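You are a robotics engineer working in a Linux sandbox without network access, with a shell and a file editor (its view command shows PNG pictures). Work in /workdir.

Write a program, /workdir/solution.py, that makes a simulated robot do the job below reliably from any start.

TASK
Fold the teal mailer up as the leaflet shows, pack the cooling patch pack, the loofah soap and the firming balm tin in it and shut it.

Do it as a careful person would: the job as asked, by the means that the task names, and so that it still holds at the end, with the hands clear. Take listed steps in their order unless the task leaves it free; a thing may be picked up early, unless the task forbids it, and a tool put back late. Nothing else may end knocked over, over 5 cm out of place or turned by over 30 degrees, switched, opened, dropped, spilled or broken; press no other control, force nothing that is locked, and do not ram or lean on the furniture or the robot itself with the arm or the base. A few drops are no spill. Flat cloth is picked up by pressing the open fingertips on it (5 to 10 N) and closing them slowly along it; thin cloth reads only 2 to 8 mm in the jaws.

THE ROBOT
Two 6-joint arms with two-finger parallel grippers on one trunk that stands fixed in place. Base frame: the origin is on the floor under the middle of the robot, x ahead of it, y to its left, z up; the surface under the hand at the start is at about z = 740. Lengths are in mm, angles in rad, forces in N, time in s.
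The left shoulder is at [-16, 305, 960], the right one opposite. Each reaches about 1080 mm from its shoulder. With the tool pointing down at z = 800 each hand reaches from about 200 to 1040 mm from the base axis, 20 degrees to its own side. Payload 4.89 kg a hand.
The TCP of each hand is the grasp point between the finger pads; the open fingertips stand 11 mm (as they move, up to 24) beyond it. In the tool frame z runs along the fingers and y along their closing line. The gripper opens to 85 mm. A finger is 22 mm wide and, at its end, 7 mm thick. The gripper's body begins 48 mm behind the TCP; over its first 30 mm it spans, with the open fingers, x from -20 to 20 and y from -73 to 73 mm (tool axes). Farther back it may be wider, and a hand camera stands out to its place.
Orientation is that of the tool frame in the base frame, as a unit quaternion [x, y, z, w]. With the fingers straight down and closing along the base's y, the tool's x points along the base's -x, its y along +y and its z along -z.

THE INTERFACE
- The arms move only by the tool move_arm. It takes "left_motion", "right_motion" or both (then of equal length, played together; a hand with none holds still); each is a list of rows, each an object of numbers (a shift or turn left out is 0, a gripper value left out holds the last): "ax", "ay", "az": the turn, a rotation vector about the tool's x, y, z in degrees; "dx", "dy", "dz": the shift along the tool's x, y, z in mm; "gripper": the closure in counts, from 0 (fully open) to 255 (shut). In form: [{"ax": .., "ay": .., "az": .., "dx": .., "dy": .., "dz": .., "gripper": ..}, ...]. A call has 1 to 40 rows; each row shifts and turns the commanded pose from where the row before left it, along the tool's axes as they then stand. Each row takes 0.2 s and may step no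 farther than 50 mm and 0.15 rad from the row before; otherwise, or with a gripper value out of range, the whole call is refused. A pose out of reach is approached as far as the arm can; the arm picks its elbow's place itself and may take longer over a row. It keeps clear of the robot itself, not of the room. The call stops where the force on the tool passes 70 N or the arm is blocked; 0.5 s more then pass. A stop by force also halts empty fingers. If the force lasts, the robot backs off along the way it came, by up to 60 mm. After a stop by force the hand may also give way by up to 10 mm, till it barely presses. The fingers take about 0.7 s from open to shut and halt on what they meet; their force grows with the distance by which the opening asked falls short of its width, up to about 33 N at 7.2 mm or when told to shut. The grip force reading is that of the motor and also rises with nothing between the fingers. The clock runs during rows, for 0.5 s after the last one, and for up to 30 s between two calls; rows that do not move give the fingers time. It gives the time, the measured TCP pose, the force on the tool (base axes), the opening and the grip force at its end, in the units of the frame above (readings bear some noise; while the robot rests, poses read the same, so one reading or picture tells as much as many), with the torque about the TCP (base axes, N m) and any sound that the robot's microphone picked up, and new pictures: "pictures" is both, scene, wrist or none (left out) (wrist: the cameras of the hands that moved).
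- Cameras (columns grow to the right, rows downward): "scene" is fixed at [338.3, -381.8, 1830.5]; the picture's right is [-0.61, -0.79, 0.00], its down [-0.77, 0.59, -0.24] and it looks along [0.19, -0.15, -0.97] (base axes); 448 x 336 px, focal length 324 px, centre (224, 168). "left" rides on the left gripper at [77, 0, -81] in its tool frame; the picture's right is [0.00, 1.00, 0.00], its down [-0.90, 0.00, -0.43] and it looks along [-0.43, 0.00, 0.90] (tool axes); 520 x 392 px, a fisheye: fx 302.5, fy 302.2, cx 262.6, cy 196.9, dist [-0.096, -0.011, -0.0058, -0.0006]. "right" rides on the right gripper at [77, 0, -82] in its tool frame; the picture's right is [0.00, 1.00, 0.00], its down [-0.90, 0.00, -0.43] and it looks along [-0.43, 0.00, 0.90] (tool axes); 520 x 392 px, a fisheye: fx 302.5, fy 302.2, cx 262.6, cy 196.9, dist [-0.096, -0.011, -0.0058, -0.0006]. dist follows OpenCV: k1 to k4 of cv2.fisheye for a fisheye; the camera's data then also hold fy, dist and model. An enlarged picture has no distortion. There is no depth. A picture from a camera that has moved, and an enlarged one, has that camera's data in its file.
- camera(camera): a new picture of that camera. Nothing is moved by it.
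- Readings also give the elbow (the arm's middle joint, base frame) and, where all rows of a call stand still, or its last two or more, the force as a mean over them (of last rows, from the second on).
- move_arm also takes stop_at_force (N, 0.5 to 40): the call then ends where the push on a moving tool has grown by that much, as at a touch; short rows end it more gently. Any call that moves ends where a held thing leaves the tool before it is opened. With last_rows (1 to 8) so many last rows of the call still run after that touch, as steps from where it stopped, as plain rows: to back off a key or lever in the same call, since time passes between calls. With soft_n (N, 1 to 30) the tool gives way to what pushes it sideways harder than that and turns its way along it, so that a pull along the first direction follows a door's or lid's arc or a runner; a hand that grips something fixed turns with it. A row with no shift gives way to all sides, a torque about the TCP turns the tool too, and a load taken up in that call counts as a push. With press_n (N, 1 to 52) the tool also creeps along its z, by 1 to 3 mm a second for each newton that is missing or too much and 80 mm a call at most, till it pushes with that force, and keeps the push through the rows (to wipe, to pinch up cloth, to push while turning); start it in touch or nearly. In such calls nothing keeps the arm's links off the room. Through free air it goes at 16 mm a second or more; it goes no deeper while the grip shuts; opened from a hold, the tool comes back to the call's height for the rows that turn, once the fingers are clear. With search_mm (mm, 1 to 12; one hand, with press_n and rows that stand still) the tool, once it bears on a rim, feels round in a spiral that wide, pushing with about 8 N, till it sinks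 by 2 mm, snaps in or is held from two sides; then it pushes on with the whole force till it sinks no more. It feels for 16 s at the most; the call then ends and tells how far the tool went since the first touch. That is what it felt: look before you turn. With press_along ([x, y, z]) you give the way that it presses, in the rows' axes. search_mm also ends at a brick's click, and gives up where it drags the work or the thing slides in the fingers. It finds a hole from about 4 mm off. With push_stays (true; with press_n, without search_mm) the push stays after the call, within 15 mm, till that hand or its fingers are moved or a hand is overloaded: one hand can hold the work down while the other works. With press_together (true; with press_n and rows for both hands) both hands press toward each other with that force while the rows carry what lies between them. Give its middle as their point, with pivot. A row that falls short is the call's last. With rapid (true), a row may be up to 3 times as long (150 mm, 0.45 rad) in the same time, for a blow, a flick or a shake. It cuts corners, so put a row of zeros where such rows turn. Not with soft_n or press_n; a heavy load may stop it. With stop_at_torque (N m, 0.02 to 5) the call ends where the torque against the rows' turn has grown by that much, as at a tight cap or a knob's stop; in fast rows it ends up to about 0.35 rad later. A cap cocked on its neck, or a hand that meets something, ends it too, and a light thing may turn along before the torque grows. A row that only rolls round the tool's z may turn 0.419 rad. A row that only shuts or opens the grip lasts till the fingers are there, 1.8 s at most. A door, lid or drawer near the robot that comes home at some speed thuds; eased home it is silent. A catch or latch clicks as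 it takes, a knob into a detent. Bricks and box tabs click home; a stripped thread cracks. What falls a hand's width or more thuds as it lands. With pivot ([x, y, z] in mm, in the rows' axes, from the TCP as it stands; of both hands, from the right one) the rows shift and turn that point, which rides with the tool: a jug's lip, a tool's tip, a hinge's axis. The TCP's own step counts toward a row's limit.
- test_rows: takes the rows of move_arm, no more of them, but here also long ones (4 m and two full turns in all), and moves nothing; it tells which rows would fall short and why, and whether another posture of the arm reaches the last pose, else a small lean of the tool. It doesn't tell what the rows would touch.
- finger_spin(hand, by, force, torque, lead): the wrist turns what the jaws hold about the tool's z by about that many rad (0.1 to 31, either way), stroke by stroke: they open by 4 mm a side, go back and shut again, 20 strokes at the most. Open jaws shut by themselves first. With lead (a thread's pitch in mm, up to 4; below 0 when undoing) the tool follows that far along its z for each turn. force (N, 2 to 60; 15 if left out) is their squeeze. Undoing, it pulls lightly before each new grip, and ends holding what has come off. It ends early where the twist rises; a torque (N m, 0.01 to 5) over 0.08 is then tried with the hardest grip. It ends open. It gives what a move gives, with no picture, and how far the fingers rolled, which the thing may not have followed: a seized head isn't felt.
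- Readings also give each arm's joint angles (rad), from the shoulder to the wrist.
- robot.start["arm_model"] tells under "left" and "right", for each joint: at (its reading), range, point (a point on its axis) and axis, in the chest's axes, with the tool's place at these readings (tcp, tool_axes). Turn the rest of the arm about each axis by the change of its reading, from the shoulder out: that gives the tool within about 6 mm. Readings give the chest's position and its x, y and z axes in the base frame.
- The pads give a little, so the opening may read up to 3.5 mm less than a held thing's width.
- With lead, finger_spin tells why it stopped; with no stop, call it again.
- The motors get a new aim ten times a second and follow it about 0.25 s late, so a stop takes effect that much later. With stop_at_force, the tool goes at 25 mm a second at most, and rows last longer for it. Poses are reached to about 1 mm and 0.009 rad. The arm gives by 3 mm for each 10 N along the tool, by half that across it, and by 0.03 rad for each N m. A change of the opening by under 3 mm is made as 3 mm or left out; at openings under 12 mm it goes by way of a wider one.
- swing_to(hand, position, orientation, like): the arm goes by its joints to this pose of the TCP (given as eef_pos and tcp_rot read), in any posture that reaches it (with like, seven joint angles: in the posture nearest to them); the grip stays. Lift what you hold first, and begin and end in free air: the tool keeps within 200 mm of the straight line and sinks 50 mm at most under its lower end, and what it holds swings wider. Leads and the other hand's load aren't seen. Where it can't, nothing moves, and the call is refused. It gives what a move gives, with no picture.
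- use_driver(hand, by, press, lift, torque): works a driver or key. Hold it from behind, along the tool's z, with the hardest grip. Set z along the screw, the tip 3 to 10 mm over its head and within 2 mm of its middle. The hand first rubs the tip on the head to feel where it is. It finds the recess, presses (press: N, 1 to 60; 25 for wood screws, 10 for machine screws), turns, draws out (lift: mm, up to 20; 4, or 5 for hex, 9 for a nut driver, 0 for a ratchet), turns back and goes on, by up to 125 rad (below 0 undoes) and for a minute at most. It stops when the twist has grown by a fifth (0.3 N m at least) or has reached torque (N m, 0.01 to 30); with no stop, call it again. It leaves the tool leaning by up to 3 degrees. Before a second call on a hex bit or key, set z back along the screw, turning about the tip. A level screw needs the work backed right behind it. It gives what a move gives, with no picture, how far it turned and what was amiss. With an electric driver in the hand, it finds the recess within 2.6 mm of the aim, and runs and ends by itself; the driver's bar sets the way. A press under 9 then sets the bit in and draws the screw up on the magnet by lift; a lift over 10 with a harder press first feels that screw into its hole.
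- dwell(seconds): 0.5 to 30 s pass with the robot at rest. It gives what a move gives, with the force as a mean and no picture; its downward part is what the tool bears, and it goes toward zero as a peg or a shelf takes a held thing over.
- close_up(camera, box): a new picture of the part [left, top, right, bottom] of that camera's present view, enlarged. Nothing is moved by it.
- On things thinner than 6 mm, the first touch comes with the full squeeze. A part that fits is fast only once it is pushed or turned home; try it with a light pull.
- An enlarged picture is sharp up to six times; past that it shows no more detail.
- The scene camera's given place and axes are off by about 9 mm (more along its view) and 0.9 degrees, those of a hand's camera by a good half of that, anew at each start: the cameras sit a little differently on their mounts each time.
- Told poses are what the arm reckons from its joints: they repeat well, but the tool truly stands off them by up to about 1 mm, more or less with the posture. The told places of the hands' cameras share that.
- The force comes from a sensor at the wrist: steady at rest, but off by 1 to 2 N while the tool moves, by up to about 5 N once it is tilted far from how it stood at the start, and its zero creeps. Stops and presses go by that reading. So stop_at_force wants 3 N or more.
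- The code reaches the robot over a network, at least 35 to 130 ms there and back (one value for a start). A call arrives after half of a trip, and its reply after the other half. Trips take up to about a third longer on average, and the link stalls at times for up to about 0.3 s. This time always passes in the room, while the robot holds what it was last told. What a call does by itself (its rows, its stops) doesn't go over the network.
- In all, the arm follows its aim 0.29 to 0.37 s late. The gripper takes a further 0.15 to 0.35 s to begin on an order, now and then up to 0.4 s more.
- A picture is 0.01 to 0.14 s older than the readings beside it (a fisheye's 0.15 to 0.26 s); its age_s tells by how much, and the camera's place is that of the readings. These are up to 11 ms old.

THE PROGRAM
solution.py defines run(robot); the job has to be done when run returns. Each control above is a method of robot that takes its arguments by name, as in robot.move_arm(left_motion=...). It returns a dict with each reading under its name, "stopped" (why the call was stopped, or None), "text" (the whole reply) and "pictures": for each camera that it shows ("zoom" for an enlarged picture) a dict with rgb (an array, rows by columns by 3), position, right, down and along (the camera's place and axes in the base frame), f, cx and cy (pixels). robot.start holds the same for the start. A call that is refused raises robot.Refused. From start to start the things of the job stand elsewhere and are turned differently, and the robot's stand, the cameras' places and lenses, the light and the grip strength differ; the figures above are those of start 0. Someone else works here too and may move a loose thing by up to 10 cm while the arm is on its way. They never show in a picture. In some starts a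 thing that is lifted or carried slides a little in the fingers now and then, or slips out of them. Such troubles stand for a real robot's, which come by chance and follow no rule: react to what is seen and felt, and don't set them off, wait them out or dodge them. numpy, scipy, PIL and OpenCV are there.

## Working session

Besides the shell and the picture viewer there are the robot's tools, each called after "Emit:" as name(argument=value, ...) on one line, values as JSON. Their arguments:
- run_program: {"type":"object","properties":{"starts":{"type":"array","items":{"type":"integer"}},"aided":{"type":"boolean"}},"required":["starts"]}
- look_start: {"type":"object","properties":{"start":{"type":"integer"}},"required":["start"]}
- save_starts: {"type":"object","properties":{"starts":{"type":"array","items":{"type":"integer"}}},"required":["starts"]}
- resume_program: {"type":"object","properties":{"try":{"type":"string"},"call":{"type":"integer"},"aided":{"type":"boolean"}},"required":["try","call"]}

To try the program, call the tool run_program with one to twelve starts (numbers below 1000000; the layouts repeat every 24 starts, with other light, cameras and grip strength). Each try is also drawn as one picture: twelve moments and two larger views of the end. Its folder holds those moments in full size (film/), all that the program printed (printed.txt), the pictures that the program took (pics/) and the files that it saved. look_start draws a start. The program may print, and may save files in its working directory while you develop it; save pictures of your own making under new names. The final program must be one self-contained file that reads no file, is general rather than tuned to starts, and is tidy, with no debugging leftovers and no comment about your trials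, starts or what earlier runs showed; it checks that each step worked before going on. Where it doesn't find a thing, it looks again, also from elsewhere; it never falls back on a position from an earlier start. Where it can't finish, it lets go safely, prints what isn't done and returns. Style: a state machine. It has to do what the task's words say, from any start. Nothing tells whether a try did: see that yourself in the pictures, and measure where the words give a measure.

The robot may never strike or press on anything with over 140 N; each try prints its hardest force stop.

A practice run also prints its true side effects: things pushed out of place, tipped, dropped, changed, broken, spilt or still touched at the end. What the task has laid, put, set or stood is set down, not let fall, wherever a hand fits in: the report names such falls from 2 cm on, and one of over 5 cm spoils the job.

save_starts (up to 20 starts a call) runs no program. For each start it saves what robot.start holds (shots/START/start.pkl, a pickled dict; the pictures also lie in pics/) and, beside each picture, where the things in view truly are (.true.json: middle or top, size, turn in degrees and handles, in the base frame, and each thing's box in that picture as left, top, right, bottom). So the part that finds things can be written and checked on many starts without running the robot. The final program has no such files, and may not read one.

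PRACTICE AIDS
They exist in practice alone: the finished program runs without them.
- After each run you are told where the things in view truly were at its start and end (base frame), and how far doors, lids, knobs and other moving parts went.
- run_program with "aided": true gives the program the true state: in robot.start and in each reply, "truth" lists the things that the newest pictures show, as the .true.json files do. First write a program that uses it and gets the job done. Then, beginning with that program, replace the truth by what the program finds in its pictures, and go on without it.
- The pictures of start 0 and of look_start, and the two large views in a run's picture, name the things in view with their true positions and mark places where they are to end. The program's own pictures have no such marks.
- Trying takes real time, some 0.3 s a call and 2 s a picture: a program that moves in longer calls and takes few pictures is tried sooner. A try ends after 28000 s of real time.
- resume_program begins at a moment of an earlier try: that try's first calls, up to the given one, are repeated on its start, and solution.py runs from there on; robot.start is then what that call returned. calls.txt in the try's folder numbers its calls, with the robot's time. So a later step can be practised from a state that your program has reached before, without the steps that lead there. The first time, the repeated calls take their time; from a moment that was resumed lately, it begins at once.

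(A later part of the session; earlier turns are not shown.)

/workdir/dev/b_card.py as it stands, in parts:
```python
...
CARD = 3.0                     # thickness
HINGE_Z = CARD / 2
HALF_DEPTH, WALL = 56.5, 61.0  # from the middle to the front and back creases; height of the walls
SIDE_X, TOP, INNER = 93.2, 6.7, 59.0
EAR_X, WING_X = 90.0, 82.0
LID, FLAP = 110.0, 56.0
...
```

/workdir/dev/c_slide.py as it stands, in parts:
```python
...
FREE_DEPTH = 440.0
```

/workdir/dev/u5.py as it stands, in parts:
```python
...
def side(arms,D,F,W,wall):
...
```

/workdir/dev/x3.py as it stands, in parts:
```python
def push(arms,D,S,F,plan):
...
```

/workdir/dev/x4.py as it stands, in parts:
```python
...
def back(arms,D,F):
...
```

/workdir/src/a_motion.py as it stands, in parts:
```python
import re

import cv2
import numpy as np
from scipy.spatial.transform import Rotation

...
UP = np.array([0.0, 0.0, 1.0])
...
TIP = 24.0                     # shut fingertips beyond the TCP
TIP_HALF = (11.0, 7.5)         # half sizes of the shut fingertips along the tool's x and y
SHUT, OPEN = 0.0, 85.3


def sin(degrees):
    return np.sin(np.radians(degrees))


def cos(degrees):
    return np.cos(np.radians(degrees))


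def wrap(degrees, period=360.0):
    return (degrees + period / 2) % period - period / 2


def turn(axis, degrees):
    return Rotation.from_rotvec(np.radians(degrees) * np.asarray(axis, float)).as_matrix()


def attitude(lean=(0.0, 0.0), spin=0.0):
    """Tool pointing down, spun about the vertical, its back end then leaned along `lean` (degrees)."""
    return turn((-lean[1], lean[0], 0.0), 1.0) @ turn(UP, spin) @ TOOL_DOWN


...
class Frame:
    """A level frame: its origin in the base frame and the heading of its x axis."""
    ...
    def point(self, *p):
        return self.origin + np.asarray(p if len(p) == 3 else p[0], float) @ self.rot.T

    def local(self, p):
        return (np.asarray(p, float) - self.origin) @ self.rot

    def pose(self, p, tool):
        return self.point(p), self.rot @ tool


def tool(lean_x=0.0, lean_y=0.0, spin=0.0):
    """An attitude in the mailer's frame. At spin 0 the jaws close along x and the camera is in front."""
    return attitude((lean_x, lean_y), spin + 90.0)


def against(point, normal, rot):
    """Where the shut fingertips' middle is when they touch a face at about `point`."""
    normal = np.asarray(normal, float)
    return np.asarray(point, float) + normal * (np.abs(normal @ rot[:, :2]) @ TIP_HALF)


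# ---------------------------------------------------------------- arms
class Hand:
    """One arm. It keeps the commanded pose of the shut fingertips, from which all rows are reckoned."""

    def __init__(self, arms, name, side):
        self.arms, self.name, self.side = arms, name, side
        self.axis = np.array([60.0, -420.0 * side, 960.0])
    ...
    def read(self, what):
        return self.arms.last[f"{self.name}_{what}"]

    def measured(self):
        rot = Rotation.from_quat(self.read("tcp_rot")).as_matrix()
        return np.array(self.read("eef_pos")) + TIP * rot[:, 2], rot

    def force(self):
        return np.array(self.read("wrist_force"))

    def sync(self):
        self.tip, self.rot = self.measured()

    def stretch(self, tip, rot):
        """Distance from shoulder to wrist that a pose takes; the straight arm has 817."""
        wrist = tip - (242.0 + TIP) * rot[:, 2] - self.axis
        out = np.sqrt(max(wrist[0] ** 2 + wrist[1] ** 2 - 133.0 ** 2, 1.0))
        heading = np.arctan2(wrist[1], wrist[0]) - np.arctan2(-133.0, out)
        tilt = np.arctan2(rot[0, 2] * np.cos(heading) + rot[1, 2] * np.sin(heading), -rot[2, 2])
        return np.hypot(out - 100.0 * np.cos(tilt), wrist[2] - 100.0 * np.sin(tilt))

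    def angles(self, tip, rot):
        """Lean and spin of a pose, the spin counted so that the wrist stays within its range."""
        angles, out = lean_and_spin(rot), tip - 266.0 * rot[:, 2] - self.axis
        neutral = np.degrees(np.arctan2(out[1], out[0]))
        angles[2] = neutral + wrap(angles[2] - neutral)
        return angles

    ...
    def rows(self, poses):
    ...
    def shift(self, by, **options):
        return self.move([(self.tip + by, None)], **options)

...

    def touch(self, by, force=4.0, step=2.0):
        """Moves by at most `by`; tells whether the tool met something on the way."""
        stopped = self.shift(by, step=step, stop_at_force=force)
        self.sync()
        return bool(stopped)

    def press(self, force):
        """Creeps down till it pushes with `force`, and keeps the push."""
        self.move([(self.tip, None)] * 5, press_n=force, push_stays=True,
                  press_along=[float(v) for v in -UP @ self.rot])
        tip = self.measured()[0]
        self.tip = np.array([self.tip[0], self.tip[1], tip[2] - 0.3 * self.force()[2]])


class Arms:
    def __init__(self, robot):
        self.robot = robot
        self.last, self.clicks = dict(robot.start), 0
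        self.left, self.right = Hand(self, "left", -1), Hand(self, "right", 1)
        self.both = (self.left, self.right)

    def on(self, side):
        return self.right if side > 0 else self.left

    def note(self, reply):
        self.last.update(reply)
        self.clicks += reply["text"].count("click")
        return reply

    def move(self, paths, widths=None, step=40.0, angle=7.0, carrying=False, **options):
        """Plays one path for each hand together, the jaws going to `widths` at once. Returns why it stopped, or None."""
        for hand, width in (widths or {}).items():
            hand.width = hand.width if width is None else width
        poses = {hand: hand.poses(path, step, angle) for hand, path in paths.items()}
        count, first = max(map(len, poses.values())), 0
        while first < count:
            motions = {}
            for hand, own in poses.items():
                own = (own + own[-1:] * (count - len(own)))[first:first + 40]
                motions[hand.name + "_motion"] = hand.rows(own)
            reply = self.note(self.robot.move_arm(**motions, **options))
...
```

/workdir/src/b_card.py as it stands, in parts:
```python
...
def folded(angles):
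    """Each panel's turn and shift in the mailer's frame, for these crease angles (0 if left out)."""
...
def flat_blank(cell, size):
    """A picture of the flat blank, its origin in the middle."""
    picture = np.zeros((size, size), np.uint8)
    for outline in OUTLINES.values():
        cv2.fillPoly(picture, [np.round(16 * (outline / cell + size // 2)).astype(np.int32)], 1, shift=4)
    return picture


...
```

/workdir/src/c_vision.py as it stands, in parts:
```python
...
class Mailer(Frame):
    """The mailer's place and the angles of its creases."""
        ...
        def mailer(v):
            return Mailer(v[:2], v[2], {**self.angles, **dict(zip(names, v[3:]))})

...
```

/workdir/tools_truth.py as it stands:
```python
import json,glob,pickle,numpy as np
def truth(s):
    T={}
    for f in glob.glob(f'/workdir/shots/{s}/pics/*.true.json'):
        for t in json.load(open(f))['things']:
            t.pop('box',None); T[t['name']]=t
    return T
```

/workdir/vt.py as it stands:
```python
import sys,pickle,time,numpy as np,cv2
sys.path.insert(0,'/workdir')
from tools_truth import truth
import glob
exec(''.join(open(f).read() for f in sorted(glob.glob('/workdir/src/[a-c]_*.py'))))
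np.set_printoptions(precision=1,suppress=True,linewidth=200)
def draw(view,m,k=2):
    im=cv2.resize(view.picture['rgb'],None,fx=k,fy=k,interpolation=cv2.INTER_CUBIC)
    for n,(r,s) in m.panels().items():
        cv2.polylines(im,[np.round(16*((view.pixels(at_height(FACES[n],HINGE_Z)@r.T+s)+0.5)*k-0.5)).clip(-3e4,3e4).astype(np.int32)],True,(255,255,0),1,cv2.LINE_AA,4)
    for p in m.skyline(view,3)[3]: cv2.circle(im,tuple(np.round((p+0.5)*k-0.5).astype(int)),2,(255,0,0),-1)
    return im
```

```bash
cd /workdir && cat > src/d_slide.py <<'E'


# ---------------------------------------------------------------- sliding the blank
FRICTION_MIDDLE, FRICTION_RADIUS = 55j, 140.0
# Hollow corners of the outline: where a fingertip sits, the way it comes in, the ways it can push (degrees).
NOOKS = [(153.3 - 65.8j, 135, (95, 115, 135, 155, 175)), (153.3 + 65.8j, 225, (185, 205, 225, 245, 265)),
         (124 + 124j, 190, (160, 180, 200, 220, 240)), (90 + 234j, 215, (185, 200, 220, 240))]
NOOKS += [(-seat.conjugate(), 180 - entry, tuple(180 - way for way in ways)) for seat, entry, ways in NOOKS]
STROKE = np.concatenate([np.arange(0.0, 40, 5), np.arange(40.0, 361, 10)])


def heading(degrees):
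    return np.exp(1j * np.radians(degrees))


def flat(p):
    return complex(p[0], p[1])


def solid(c, height):
    return np.array([c.real, c.imag, TABLE_Z + height])


def gap_to_blank(places, gaps=cv2.distanceTransform(1 - flat_blank(4.0, 321), cv2.DIST_L2, 5) * 4.0):
    """Distance from places in the mailer's frame to the flat blank."""
    column, row = (np.clip(np.round(v / 4.0 + 160), 0, 320).astype(int) for v in (places.real, places.imag))
    return gaps[row, column]


class Slider:
    """Plans fingertip pushes on the flat blank. Places in the table's plane are complex numbers."""

    def __init__(self, arms, table, obstacles, goal):
        self.arms, self.table, self.goal, self.obstacles = arms, table, goal, [flat(p) for p in obstacles]
        self.strokes = [(seat, entry, way) for seat, entry, ways in NOOKS for way in ways]
        self.seats = np.array([[seat] for seat, _, _ in self.strokes])
        ways = heading(np.array([[way] for _, _, way in self.strokes]))
        spin = ((self.seats - FRICTION_MIDDLE).conjugate() * ways).imag / FRICTION_RADIUS ** 2 + 1e-9
        pivot = FRICTION_MIDDLE + 1j * ways / spin
        self.turns = np.exp(1j * np.sign(spin) * STROKE / np.abs(self.seats - pivot))
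        self.shifts = pivot * (1 - self.turns)
        self.hull = cv2.convexHull(np.vstack(list(OUTLINES.values())).astype(np.float32))[:, 0] @ np.array([1, 1j])

    def in_table(self, c):
        return (c - flat(self.table.origin)) * heading(-self.table.yaw)

    def trouble(self, place, facing):
        """How far the blank in these poses is into the back of the table, toward an edge or into a thing."""
        deepest = self.in_table(place[..., None] + facing[..., None] * self.hull).imag.max(-1)
        middle = self.in_table(place + facing * FRICTION_MIDDLE)
        out = [deepest - FREE_DEPTH + 10, 90 - middle.imag, 110 - middle.real]
        return np.array(out + [65 - gap_to_blank((p - place) / facing) for p in self.obstacles]).clip(0)

    def in_reach(self, hand, finger):
        reach = np.abs(finger - flat(hand.axis))
        return (reach > 345) & (reach < 930) & (np.abs(finger - flat(self.arms.on(-hand.side).axis)) > 420)

    def successors(self, place, facing):
        places, facings = place + facing * self.shifts, facing * self.turns
        trouble = self.trouble(places, facings)
        fine = (trouble <= trouble[:, :, :1] + 2).all(0)
        finger = places + facings * self.seats
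        on_table = self.in_table(finger)
        fine &= (on_table.imag > 25) & (on_table.imag < FREE_DEPTH - 45) & (on_table.real > 35)
        for p in self.obstacles:
            fine &= np.abs(finger - p) > 90
        by_hand = np.logical_and.accumulate([fine & self.in_reach(hand, finger) for hand in self.arms.both], axis=2)
        by_hand[:, :, 0] = False
        return places, facings, by_hand.any(0)

    def miss(self, place, facing):
        """How far off the goal a pose is; the place along the table's edge matters least."""
        off = (place - flat(self.goal.origin)) * heading(-self.goal.yaw)
        turned = np.angle(facing / heading(self.goal.yaw), deg=True)
        return np.sqrt((np.abs(off.real) - 12).clip(0) ** 2 * 0.25 + off.imag ** 2 + (2.5 * turned) ** 2)

    def plan(self, now, near):
        """The first push of the shortest series that brings the blank near the goal: (stroke, steps) or None."""
        beam = [(flat(now.origin), heading(now.yaw), None)]
        best = (self.miss(*beam[0][:2]) - 1, None)
        for depth in range(7):
            found = []
            for place, facing, first in beam:
                places, facings, fine = self.successors(place, facing)
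                miss = self.miss(places, facings)
                found += [(miss[k, n], places[k, n], facings[k, n], first or (k, n)) for k, n in np.argwhere(fine)]
            found.sort(key=lambda node: node[0])
            if found and found[0][0] + 3 * depth < best[0]:
                best = (found[0][0] + 3 * depth, found[0][3])
            if not found or found[0][0] < near:
                break
            cells, grain = {}, np.clip(found[0][0] / 3, 6, 35)
            for _, place, facing, first in found:
                cell = round(place.real / grain), round(place.imag / grain), round(np.angle(facing) * 175 / grain)
                cells.setdefault(cell, (place, facing, first))
                if len(cells) == 80:
                    break
            beam = list(cells.values())
        return best[1]

    def finger_path(self, now, stroke, steps):
        """Where the fingertip comes down, its way from the nook on, and the blank's heading along that way."""
        seat, entry, _ = self.strokes[stroke]
        place, facing = flat(now.origin), heading(now.yaw)
        way = place + facing * (self.shifts[stroke, :steps + 1] + self.turns[stroke, :steps + 1] * seat)
        yaws = now.yaw + np.degrees(np.unwrap(np.angle(self.turns[stroke, :steps + 1])))
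        return place + facing * (seat - 22 * heading(entry)), way, yaws
E
cat > src/e_poses.py <<'E'


# ---------------------------------------------------------------- poses of the hands
# A pose is (place of the shut fingertips, attitude), perhaps with the jaws' opening.
LID_HINGE = np.array([0, HALF_DEPTH + 1, WALL + HINGE_Z])
OVERHANG_DEPTH = 72.0          # from the table's edge to the base's middle while the front wall sticks out


def drawn_back(pose, by):
    return pose[0] - by * pose[1][:, 2], pose[1]


def shifted(pose, frame, by):
    return pose[0] + frame.rot @ by, pose[1]


def reach_of_tips(width):
    """How far the fingertips stand behind their shut place at this opening."""
    return 57 * (1 - np.sqrt(1 - (max(width / 2 - 5, 0) / 57) ** 2))


def upright(angle):
    """The vertical, tipped toward the mailer's front by this angle."""
    return np.array([0, -sin(angle), cos(angle)])


def at_rest(hand):
    return np.array([410.0, hand.axis[1] - 130 * hand.side, 1000.0]), attitude(), OPEN


def sighting(target, azimuth, tilt, distance):
    """The hand's camera looks at a target from `tilt` off the vertical toward `azimuth`, past the open fingers."""
    away = np.array([cos(azimuth), sin(azimuth), 0])
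    rot = attitude(away[:2] * (tilt - 17.5), azimuth + 180)
    return target + distance * (sin(tilt) * away + cos(tilt) * UP) + rot @ (-77, 0, 81 + TIP), rot, OPEN


def easy_sighting(hand, target, distance, swung=0.0):
    """The steepest sighting that the arm reaches with ease, or None."""
    azimuth = np.angle(flat(hand.axis) - flat(target), deg=True) + swung
    poses = [sighting(target, azimuth, tilt, distance) for tilt in (18, 26, 34, 42, 50)]
    return next((pose for pose in poses if hand.ease(*pose[:2]) > 5), None)


def perch(box, hand):
    """Where a hand waits between steps and looks at the mailer."""
    return sighting(box.point(0, 10, 50), box.yaw - 90 + 62 * hand.side, 42, 350)


def over_box(box):
    return sighting(box.point(0, 0, 20), box.yaw - 90, 21, 245)


def beside(box, side):
    return box.pose((230 * side, -30, 175), tool(25 * side, 0, 30 * side))


def pinning(box, x, y, z, rot):
    return box.pose(against((x, y, z), UP, rot), rot)


def on_base(box):
    return pinning(box, 25, -15, CARD, tool(20, -10))


def behind_front(box):
    return pinning(box, -15, 30, CARD, tool(28, 5, 90))


def on_side(box, side, x=135):
    return pinning(box, x * side, 0, CARD, tool(np.interp(x, (135, 165), (38, 22)) * side, 5, 90 * side))


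def on_wall_top(box, side):
    return pinning(box, 99 * side, -5, WALL + CARD, tool(22 * side, 0, 90 * side))


def on_overhang(box):
    return box.pose((28, -HALF_DEPTH - WALL + 4.5, CARD), tool(0, 0, 90))


def behind_lid(box, angle):
    """The left finger bears the lid by its flap, at this angle round the back crease."""
    along, outward = np.array([0, cos(angle), sin(angle)]), np.array([0, sin(angle), -cos(angle)])
    return box.pose(np.array([-60, HALF_DEPTH, HINGE_Z]) + 200 * along + 14 * outward,
                    tool(-np.interp(angle, (22, 60), (65, 55)), 0, 90))


def behind_wall(box, angle, radius=54.0):
    """The left finger on the outer face of the back wall."""
    rot = tool(-22, 25, -90)
    along, outward = np.array([0, cos(angle), sin(angle)]), np.array([0, sin(angle), -cos(angle)])
    return box.pose(against(np.array([10, HALF_DEPTH, HINGE_Z]) + radius * along + HINGE_Z * outward, outward, rot), rot)


def under_front(box, angle, lean=24.0):
    """The left finger carries the front wall round its crease; at first the wall's edge rides on the finger's side."""
    along, outward = np.array([0, -cos(angle), sin(angle)]), np.array([0, -sin(angle), -cos(angle)])
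    edge = np.array([-32, -HALF_DEPTH, HINGE_Z]) + WALL * along + HINGE_Z * outward
    corner = edge - 17 * (upright(lean) if angle < 90 - lean else along)
    return box.pose(corner - TIP_HALF[0] * upright(lean - 90) - 2 * outward, tool(0, -lean, 180))


def on_front_wall(box, side, angle, x=30.0, lean=25.0, lift=0.0):
    """A hand grips the front wall, which stands at this angle."""
    tip = np.array([x * side, -HALF_DEPTH, HINGE_Z + lift]) + 26 * upright(90 - angle)
    return box.pose(tip, turn((1, 0, 0), 90 - angle) @ tool(lean * side, 0, 90 * side))


def on_ear(box, side, end, angle, clear=0.0):
    """A finger on the outer face of an ear (end: -1 front, 1 back) folded by this angle."""
    rot, wall = tool(45 * side, 0, 90 * side), box.angles["back wall" if end > 0 else "front wall"]
    along, outward = np.array([side * cos(angle), -end * sin(angle), 0]), np.array([side * sin(angle), end * cos(angle), 0])
    touch = np.array([EAR_X * side, end * (HALF_DEPTH + 18 * cos(wall)), 18]) + 35 * along + (HINGE_Z + clear) * outward
    return box.pose(against(touch, outward, rot), rot)


def under_side(box, side, angle):
    """A finger bears a side's three panels, at this angle round their first crease."""
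    lean, spin, y = (np.interp(angle, (15, 45, 100), v) for v in ((55, 55, 30), (-90, -90, 0), (-36, -25, -12)))
    x, z = np.array([SIDE_X, HINGE_Z]) + 108 * np.array([cos(angle), sin(angle)]) + 12 * np.array([sin(angle), -cos(angle)])
    return box.pose((x * side, y, max(z, 13)), tool(lean * side, 0, spin * side))


def over_side(box, side, angle):
    """The finger bends the inner wall in by this angle over the upright outer wall."""
    x, z = SIDE_X - 50 * sin(angle) + 9 * cos(angle), WALL + HINGE_Z + 50 * cos(angle) + 4 * sin(angle)
    return box.pose((x * side, -12, z), tool((30 - angle / 4) * side))


def astride_side(box, side, x, z, width):
    """The jaws stand astride a side, the inner pad's end at (x, z)."""
    rot = tool(0, -25)
    return *box.pose(np.array([(x + width / 2) * side, -12 - z / 5, z]) + reach_of_tips(width) * rot[:, 2], rot), width


def pressing_top(box, side, z):
    """The other hand's fingertips, from across the box, on the top of a side."""
    return box.pose((91 * side, 22, z), tool(-33 * side, -5))


def at_flap(box, side, y, z):
    return box.pose((0, y, z), tool(30 * side))


def on_wing(box, side, angle, clear=0.0):
    rot = tool(45 * side)
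    along, outward = np.array([side * cos(angle), -sin(angle), 0]), np.array([side * sin(angle), cos(angle), 0])
    touch = LID_HINGE + (WING_X * side, 0, 65) + 35 * along + (HINGE_Z + clear) * outward
    return box.pose(against(touch, outward, rot), rot)


def on_flap(box, lid, flap, out):
    """The left hand grips the flap, `out` from its crease."""
    return box.pose(LID_HINGE + LID * upright(lid) + out * upright(lid + flap), tool(0, -lid - flap, -90))


def astride_flap(box, lid, flap, lean, out, slack=0.0):
    """The left jaws stand astride the flap's crease: one pad on the lid, one on the flap, `out` from the crease."""
    crease, rot = LID_HINGE + LID * upright(lid), tool(0, -lean, -90)
    front = crease + out * upright(lid + flap) + HINGE_Z * upright(lid + flap - 90)
    across, normal = upright(lean - 90), upright(lid - 90)
    width = ((crease - front) @ normal + HINGE_Z + slack) / (across @ normal)
    return *box.pose(front + across * width / 2 + reach_of_tips(width) * rot[:, 2], rot), width


def on_lid(box, lid, lean, width, deep=0.0):
    """The rear one of the open left fingers on the lid."""
    rot = tool(0, -lean, -90)
    touch = LID_HINGE + 80 * upright(lid) + (HINGE_Z - deep) * upright(lid - 90)
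    return *box.pose(touch - upright(lean - 90) * width / 2 + reach_of_tips(width) * rot[:, 2], rot), width


def grasp_of(good, hand):
    """A frame at a good with y pointing away from the arm, and the least lean at which the arm reaches it."""
    away = np.angle(flat(good.place.origin) - flat(hand.axis), deg=True)
    frame = Frame(good.place.origin, away - 90 + (0 if good.is_round else wrap(good.place.yaw - away, 180)))
    eases = {lean: hand.ease(*frame.pose((0, 0, 75), tool(0, -lean))) for lean in range(10, 56, 4)}
    lean = max(eases, key=lambda lean: min(eases[lean], 20) - lean / 100)
    return frame, lean, eases[lean]


def room(arms, table, poses):
    """The least margin that these poses (hand, pose) leave to the arms' limits and to the things at the back."""
    margins = []
    for hand, (tip, rot, *_) in poses:
        wrist = tip - WRIST * rot[:, 2]
        margins += [hand.ease(tip, rot), FREE_DEPTH - 60 - table.local(wrist)[1],
                    abs(flat(wrist - arms.on(-hand.side).axis)) - 320]
    return min(margins)


def edge_station(arms, table):
    """Where the blank lies, its front wall over the table's edge, while both long walls are folded."""
    def merit(box):
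        left = [shifted(behind_lid(box, 10), box, (-100, 0, 10)), behind_lid(box, 60), behind_lid(box, 135),
                under_front(box, 0), behind_wall(box, 68), perch(box, arms.left)]
        right = [on_overhang(box), on_base(box), on_side(box, 1, 165), perch(box, arms.right)]
        poses = [(arms.left, pose) for pose in left] + [(arms.right, pose) for pose in right]
        return min(room(arms, table, poses), table.local(box.origin)[0] - 130, 45) + table.local(box.origin)[0] / 1000

    return max((Mailer(table.point(x, OVERHANG_DEPTH, 0), table.yaw) for x in range(130, 800, 10)), key=merit)


def work_station(arms, table, first):
    """Where both hands get at the mailer from its sides; as near its first station as may be."""
    def merit(box):
        pins = min(table.local(box.point(135 * side, 0, 0))[:2].min() for side in (-1, 1))
        corners = min(table.local(box.point(SIDE_X * side, -HALF_DEPTH, 0))[:2].min() for side in (-1, 1))
        poses = [(hand, pose) for hand in arms.both for pose in (
            shifted(under_side(box, hand.side, 8), box, (45 * hand.side, 0, 0)), at_flap(box, hand.side, 130, 265),
            pressing_top(box, -hand.side, 85), on_ear(box, hand.side, -1, 0), over_box(box))]
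        trunk = on_flap(box, -18, 90, 14)
        margin = min(room(arms, table, poses), pins - 15, corners - 15, drawn_back(trunk, WRIST)[0][0] - 240, 45)
        return margin - np.linalg.norm(box.origin - first.origin) / 30 - abs(box.yaw - first.yaw) / 5

    x, walls = table.local(first.origin)[0], {"front wall": 80, "back wall": 80}
    return max((Mailer(table.point(x + along, depth, 0), table.yaw + turned, walls) for along in range(-40, 161, 20)
                for depth in range(100, 261, 20) for turned in range(-40, 1, 8)), key=merit)
E
python3 - <<'E'
import re
s=open('/workdir/src/a_motion.py').read()
s=s.replace("import re\n\nimport cv2","import re\nfrom collections import Counter\nfrom enum import Enum\n\nimport cv2")
s=s.replace("SHUT, OPEN = 0.0, 85.3\n","WRIST = 266.0                  # from the shut fingertips back to the wrist\nSHUT, OPEN = 0.0, 85.3\n")
s=s.replace('''def turn(axis, degrees):
    return Rotation.from_rotvec(np.radians(degrees) * np.asarray(axis, float)).as_matrix()''','''def turn(axis, degrees):
    return cv2.Rodrigues(np.radians(degrees) * np.asarray(axis, float))[0]''')
s=s.replace("tip - (242.0 + TIP) * rot[:, 2]","tip - WRIST * rot[:, 2]").replace("tip - 266.0 * rot[:, 2]","tip - WRIST * rot[:, 2]")
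s=s.replace('''    def angles(self, tip, rot):''','''    def ease(self, tip, rot):
        """The margin of a pose, in mm, to the stretched arm and to the arm folded against its own shoulder."""
        return min(795.0 - self.stretch(tip, rot), np.linalg.norm((tip - WRIST * rot[:, 2] - self.axis)[:2]) - 320.0)

    def angles(self, tip, rot):''')
s=s.replace('''# ---------------------------------------------------------------- arms
''','''# ---------------------------------------------------------------- arms
class Setback(Exception):
    """A step did not go as it should."""


''')
s=s[:s.index("    def touch(self")]+'''    def touch(self, by, force=4.0, step=2.0):
        """Moves by at most `by`; tells whether the tool met something on the way."""
        stopped = self.shift(by, step=step, stop_at_force=force)
        self.sync()
        return bool(stopped)

    def pin(self, pose, force):
        """Comes down on a spot with shut fingertips, pushes on it with `force` and keeps the push."""
        self.move([(pose[0] + 70 * UP, pose[1]), (pose[0] + 6 * UP, None)], SHUT)
        self.sync()
        self.move([(self.tip, None)] * 5, press_n=force, push_stays=True,
                  press_along=[float(v) for v in -UP @ self.rot])
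        self.tip[2] = self.measured()[0][2] - 0.3 * self.force()[2]

    def unpin(self, height=80.0):
        self.shift(25 * UP, step=12)
        self.sync()
        self.shift((height - 12) * UP)


class Arms:
    def __init__(self, robot):
        self.robot = robot
        self.last, self.clicks = dict(robot.start), 0
        self.left, self.right = Hand(self, "left", -1), Hand(self, "right", 1)
        self.both = (self.left, self.right)

    def on(self, side):
        return self.right if side > 0 else self.left

    def note(self, reply):
        self.last.update(reply)
        self.clicks += reply["text"].count("click")
        return reply

    def move(self, paths, widths=None, step=40.0, angle=7.0, carrying=False, **options):
        """Plays one path for each hand together, the jaws going to `widths` at once.

        Tells whether a touch that was asked for ended it. Any other stop is a setback."""
        for hand, width in (widths or {}).items():
            hand.width = hand.width if width is None else width
        poses = {hand: hand.poses(path, step, angle) for hand, path in paths.items()}
        count, first = max(map(len, poses.values())), 0
        while first < count:
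            motions = {}
            for hand, own in poses.items():
                own = (own + own[-1:] * (count - len(own)))[first:first + 40]
                motions[hand.name + "_motion"] = hand.rows(own)
            reply = self.note(self.robot.move_arm(**motions, **options))
            stopped = reply["stopped"] or ("a pose is out of reach" if "out of reach" in reply["text"] else None)
            if not stopped:
                first += 40
                continue
            for hand in paths:
                hand.sync()
            if "as much as was asked" in stopped:
                return True
            if carrying or "left the tool" not in stopped:
                raise Setback(stopped)
            first += int(re.search(r"row (\\d+)", stopped).group(1))
        return False

    def wait(self, seconds):
        self.note(self.robot.dwell(seconds=seconds))
'''
open('/workdir/src/a_motion.py','w').write(s)
E
cat > /tmp/t3.py <<'E'
exec(open('/workdir/vt.py').read()); exec(open('/workdir/src/d_slide.py').read()); exec(open('/workdir/src/e_poses.py').read())
tables=pickle.load(open('tables.pkl','rb'))
class R: start=pickle.load(open('shots/0/start.pkl','rb'))
arms=Arms(R); out={}
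for s in range(24):
    tb=Frame(*tables[s]); t=time.time(); e=edge_station(arms,tb); w=work_station(arms,tb,e); out[s]=(e.origin,e.yaw,w.origin,w.yaw)
    box=e; left = [shifted(behind_lid(box, 10), box, (-100, 0, 10)), behind_lid(box, 60), behind_lid(box, 135), under_front(box, 0), behind_wall(box, 68), perch(box, arms.left)]
    right = [on_overhang(box), on_base(box), on_side(box, 1, 165), perch(box, arms.right)]
    a=[round(room(arms,tb,[(arms.left,p)])) for p in left]+[round(room(arms,tb,[(arms.right,p)])) for p in right]
    box=w; b=[round(room(arms,tb,[(hand, pose)])) for hand in arms.both for pose in (shifted(under_side(box, hand.side, 8), box, (45 * hand.side, 0, 0)), at_flap(box, hand.side, 130, 265), pressing_top(box, -hand.side, 85), on_ear(box, hand.side, -1, 0), over_box(box))]
    print(s,e.origin[:2].round(),tb.local(e.origin)[0].round(),a,'|',w.origin[:2].round(),round(w.yaw),tb.local(w.origin)[:2].round(),b,'%.1fs'%(time.time()-t))
pickle.dump(out,open('stations.pkl','wb'))
E
python3 /tmp/t3.py
```

```text
0 [395. -34.] 130.0 [52, 139, -7, 111, 113, 24, 101, 66, 58, -21] | [ 503. -113.] -90 [210. 180.] [92, 70, 200, 114, 197, 117, 70, 190, 55, 202] 0.4s
1 [693. -78.] 560.0 [52, 139, 202, 128, 113, 256, 285, 201, 48, 134] | [699. -16.] -77 [520. 120.] [44, 72, 162, 152, 120, 196, 9, 159, 261, 143] 0.4s
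2 [ 487. -107.] 160.0 [52, 139, 111, 77, 113, 141, 104, 96, 132, 26] | [ 535. -147.] -90 [200. 120.] [130, 112, 197, 159, 152, 160, 130, 203, 89, 210] 0.4s
3 [ 671. -186.] 570.0 [52, 139, 203, 47, 104, 183, 247, 249, 83, 161] | [ 676. -124.] -61 [530. 120.] [72, 98, 119, 186, 65, 68, 23, 213, 194, 214] 0.4s
4 [ 441. -133.] 130.0 [52, 139, 91, 33, 113, 129, 52, 43, 84, -26] | [ 489. -213.] -90 [210. 120.] [107, 107, 174, 162, 126, 150, 130, 135, 56, 137] 0.4s
5 [ 704. -151.] 650.0 [52, 139, 252, 61, 92, 199, 287, 210, 48, 131] | [ 724. -103.] -77 [630. 120.] [44, 17, 91, 152, 49, 157, 11, 174, 243, 163] 0.4s
6 [392. -31.] 130.0 [52, 139, -9, 111, 113, 21, 103, 66, 55, -22] | [ 500. -111.] -90 [210. 180.] [91, 70, 200, 112, 200, 112, 70, 189, 51, 201] 0.4s
7 [ 706. -157.] 660.0 [52, 139, 250, 55, 87, 193, 288, 209, 47, 129] | [ 726. -109.] -77 [640. 120.] [44, 13, 85, 152, 44, 153, 11, 175, 241, 164] 0.4s
8 [ 672. -183.] 630.0 [52, 139, 207, 50, 104, 187, 248, 248, 83, 161] | [ 678. -121.] -61 [590. 120.] [73, 98, 120, 185, 66, 70, 22, 211, 195, 211] 0.4s
9 [666.  22.] 600.0 [52, 139, 118, 199, 113, 188, 263, 188, 49, 137] | [671.  84.] -77 [560. 120.] [44, 79, 231, 152, 195, 223, -6, 127, 263, 106] 0.4s
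10 [694. -75.] 680.0 [52, 139, 200, 131, 113, 257, 283, 199, 46, 132] | [700. -13.] -77 [640. 120.] [44, 71, 163, 152, 121, 196, 7, 156, 260, 140] 0.4s
11 [388. -20.] 130.0 [52, 139, -18, 97, 113, 10, 110, 70, 52, -19] | [ 515. -101.] -91 [210. 200.] [108, 50, 180, 122, 199, 118, 50, 180, 62, 201] 0.4s
12 [ 704. -151.] 600.0 [52, 139, 251, 60, 93, 198, 287, 209, 47, 130] | [ 723. -103.] -77 [580. 120.] [44, 18, 91, 152, 49, 155, 11, 175, 242, 164] 0.4s
13 [392. -38.] 130.0 [52, 139, -5, 107, 113, 26, 97, 61, 53, -26] | [ 500. -118.] -90 [210. 180.] [92, 70, 200, 115, 195, 114, 70, 185, 51, 197] 0.4s
14 [635. 136.] 450.0 [52, 139, 35, 251, 113, 99, 218, 153, 32, 120] | [640. 198.] -84 [410. 120.] [-11, 75, 225, 111, 272, 279, -15, 79, 272, 49] 0.4s
15 [492. -62.] 220.0 [52, 139, 90, 119, 113, 113, 139, 124, 145, 48] | [540. -61.] -90 [220. 120.] [121, 130, 257, 123, 212, 139, 130, 249, 95, 262] 0.4s
16 [394. -34.] 130.0 [52, 139, -7, 110, 113, 24, 100, 65, 57, -22] | [ 502. -114.] -90 [210. 180.] [92, 70, 200, 114, 197, 117, 70, 189, 54, 201] 0.4s
17 [656.  43.] 430.0 [52, 139, 98, 204, 113, 168, 258, 185, 49, 137] | [662. 106.] -77 [390. 120.] [44, 79, 231, 143, 213, 227, -8, 121, 262, 99] 0.4s
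18 [398. -24.] 140.0 [52, 139, -9, 106, 113, 19, 112, 75, 64, -12] | [506. -84.] -90 [200. 180.] [92, 70, 200, 103, 217, 110, 70, 200, 58, 221] 0.4s
19 [395. -22.] 130.0 [52, 139, -12, 103, 113, 16, 112, 74, 61, -14] | [ 503. -102.] -90 [210. 180.] [92, 70, 200, 109, 206, 111, 70, 196, 53, 208] 0.4s
20 [636. 133.] 510.0 [52, 139, 37, 250, 113, 100, 219, 155, 35, 123] | [642. 195.] -85 [470. 120.] [-11, 75, 225, 111, 269, 283, -13, 80, 275, 50] 0.4s
21 [ 663. -183.] 600.0 [52, 139, 199, 53, 113, 179, 240, 256, 91, 168] | [ 683. -106.] -69 [560. 140.] [84, 67, 124, 175, 75, 128, 30, 208, 236, 201] 0.4s
22 [ 670. -181.] 600.0 [52, 139, 208, 53, 106, 187, 247, 249, 85, 163] | [ 677. -119.] -61 [560. 120.] [72, 98, 122, 183, 68, 73, 23, 212, 197, 212] 0.4s
23 [392. -20.] 130.0 [52, 139, -15, 99, 113, 12, 113, 74, 59, -15] | [ 500. -100.] -90 [210. 180.] [90, 70, 200, 106, 207, 106, 70, 194, 49, 207] 0.4s
```

```bash
cd /workdir
python3 - <<'E'
s=open('/workdir/src/e_poses.py').read()
s=s.replace("box.yaw - 90 + 62 * hand.side, 42, 350)","box.yaw - 90 + 75 * hand.side, 42, 350)")
s=s.replace("FREE_DEPTH - 60 - table.local(wrist)[1],","2 * (FREE_DEPTH - 60 - table.local(wrist)[1]),")
s=s.replace("return min(room(arms, table, poses), table.local(box.origin)[0] - 130, 45) + table.local(box.origin)[0] / 1000","x = table.local(box.origin)[0]\n        return min(room(arms, table, poses), 2 * (x - 120), 100) + x / 1000")
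s=s.replace('''(45 * hand.side, 0, 0)), at_flap(box, hand.side, 130, 265),
            pressing_top(box, -hand.side, 85), on_ear(box, hand.side, -1, 0), over_box(box))]
''','''(45 * hand.side, 0, 0)),
            pressing_top(box, -hand.side, 85), on_ear(box, hand.side, -1, 0), over_box(box))]
        poses.append((arms.left, at_flap(box, -1, 130, 265)))
''')
s=s.replace("pins - 15, corners - 15, drawn_back(trunk, WRIST)[0][0] - 240, 45)","2 * pins - 20, 2 * corners - 20, drawn_back(trunk, WRIST)[0][0] - 220, 65)")
open('/workdir/src/e_poses.py','w').write(s)
E
python3 /tmp/t3.py | cut -c1-170
```

```text
0 [395. -54.] 150.0 [104, 220, 5, 92, 225, 59, 85, 52, 52, -1] | [523. -93.] -90 [190. 200.] [109, 100, 246, 122, 200, 129, 100, 217, 75, 230] 0.3s
1 [622.  -7.] 460.0 [104, 178, 102, 147, 225, 159, 272, 241, 100, 132] | [699.  69.] -61 [460. 180.] [65, 77, 211, 121, 160, 65, -64, 102, 154, 96] 0.3s
2 [ 487. -107.] 160.0 [104, 255, 111, 77, 137, 164, 104, 96, 132, 68] | [ 515. -127.] -90 [180. 100.] [107, 138, 226, 132, 179, 133, 241, 194, 67, 204] 0.3s
3 [ 635. -151.] 520.0 [104, 240, 206, 92, 154, 228, 222, 277, 116, 143] | [ 683. -103.] -61 [520. 140.] [70, 102, 128, 179, 74, 66, 11, 199, 188, 199] 0.3s
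4 [ 441. -133.] 130.0 [104, 279, 91, 33, 159, 148, 52, 43, 84, 17] | [ 509. -193.] -90 [190. 140.] [118, 105, 178, 164, 131, 157, 220, 161, 70, 164] 0.3s
5 [640. -87.] 560.0 [104, 219, 171, 121, 179, 225, 250, 255, 102, 132] | [689. -39.] -69 [560. 140.] [112, 97, 160, 172, 112, 138, 6, 173, 230, 164] 0.3s
6 [392. -51.] 150.0 [104, 218, 2, 95, 225, 56, 86, 52, 49, -2] | [520. -91.] -90 [190. 200.] [108, 100, 249, 120, 203, 124, 100, 216, 71, 229] 0.3s
7 [643. -93.] 570.0 [104, 224, 177, 120, 174, 231, 250, 255, 101, 131] | [691. -45.] -61 [570. 140.] [64, 118, 157, 156, 104, 70, -13, 167, 181, 165] 0.3s
8 [ 637. -147.] 580.0 [104, 241, 211, 94, 153, 232, 224, 276, 115, 142] | [ 685. -100.] -61 [580. 140.] [72, 101, 128, 179, 75, 67, 9, 196, 188, 196] 0.3s
9 [630.  57.] 550.0 [104, 176, 68, 193, 225, 127, 272, 202, 71, 105] | [693. 120.] -61 [550. 160.] [66, 117, 239, 105, 189, 67, -82, 77, 146, 70] 0.3s
10 [624.  -4.] 580.0 [104, 180, 101, 150, 225, 158, 275, 238, 98, 130] | [700.  16.] -61 [620. 140.] [66, 130, 183, 139, 132, 65, -43, 130, 164, 126] 0.3s
11 [387. -40.] 150.0 [104, 212, -7, 106, 225, 47, 93, 55, 45, -3] | [ 514. -161.] -91 [270. 200.] [119, 100, 200, 152, 154, 141, 100, 177, 65, 184] 0.3s
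12 [640. -87.] 510.0 [104, 218, 171, 120, 179, 226, 250, 255, 102, 132] | [688. -39.] -69 [510. 140.] [110, 98, 161, 171, 112, 136, 6, 174, 229, 164] 0.3s
13 [392. -48.] 140.0 [104, 217, 0, 98, 225, 54, 88, 54, 50, -1] | [520. -88.] -90 [180. 200.] [108, 100, 251, 118, 205, 123, 100, 218, 71, 231] 0.3s
14 [635. 136.] 450.0 [104, 176, 35, 251, 225, 95, 218, 153, 32, 68] | [669. 170.] -60 [450. 120.] [54, 190, 281, 75, 230, 79, -90, 63, 148, 54] 0.3s
15 [492. -62.] 220.0 [104, 269, 90, 119, 158, 140, 139, 124, 145, 86] | [520. -61.] -90 [220. 100.] [101, 168, 271, 104, 225, 119, 218, 232, 75, 247] 0.3s
16 [394. -44.] 140.0 [104, 216, -1, 101, 225, 53, 92, 58, 54, 3] | [522. -84.] -90 [180. 200.] [108, 100, 253, 117, 207, 126, 100, 222, 75, 235] 0.3s
17 [635.  64.] 400.0 [104, 177, 69, 201, 225, 128, 264, 193, 62, 96] | [683. 113.] -69 [400. 140.] [115, 134, 242, 127, 197, 141, -52, 94, 199, 81] 0.3s
18 [398. -44.] 160.0 [104, 220, 2, 103, 225, 56, 95, 61, 58, 7] | [526. -64.] -90 [180. 200.] [111, 100, 265, 113, 219, 124, 100, 236, 80, 250] 0.3s
19 [395. -52.] 160.0 [104, 220, 5, 95, 225, 59, 86, 53, 52, 0] | [523. -72.] -90 [180. 200.] [109, 100, 261, 114, 215, 121, 100, 228, 75, 243] 0.3s
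20 [636. 133.] 510.0 [104, 180, 37, 250, 225, 97, 219, 155, 35, 71] | [670. 167.] -61 [510. 120.] [59, 187, 278, 79, 228, 83, -88, 64, 151, 55] 0.3s
21 [ 635. -155.] 560.0 [104, 241, 202, 90, 153, 224, 221, 278, 117, 143] | [ 683. -106.] -61 [560. 140.] [71, 101, 126, 181, 72, 65, 12, 201, 188, 201] 0.3s
22 [ 635. -145.] 550.0 [104, 239, 212, 93, 155, 233, 223, 277, 117, 144] | [684. -98.] -61 [550. 140.] [71, 103, 131, 177, 77, 70, 10, 197, 190, 196] 0.3s
23 [392. -50.] 160.0 [104, 218, 2, 97, 225, 56, 87, 52, 49, -3] | [520. -70.] -90 [180. 200.] [107, 100, 265, 111, 218, 117, 100, 227, 71, 241] 0.3s
```

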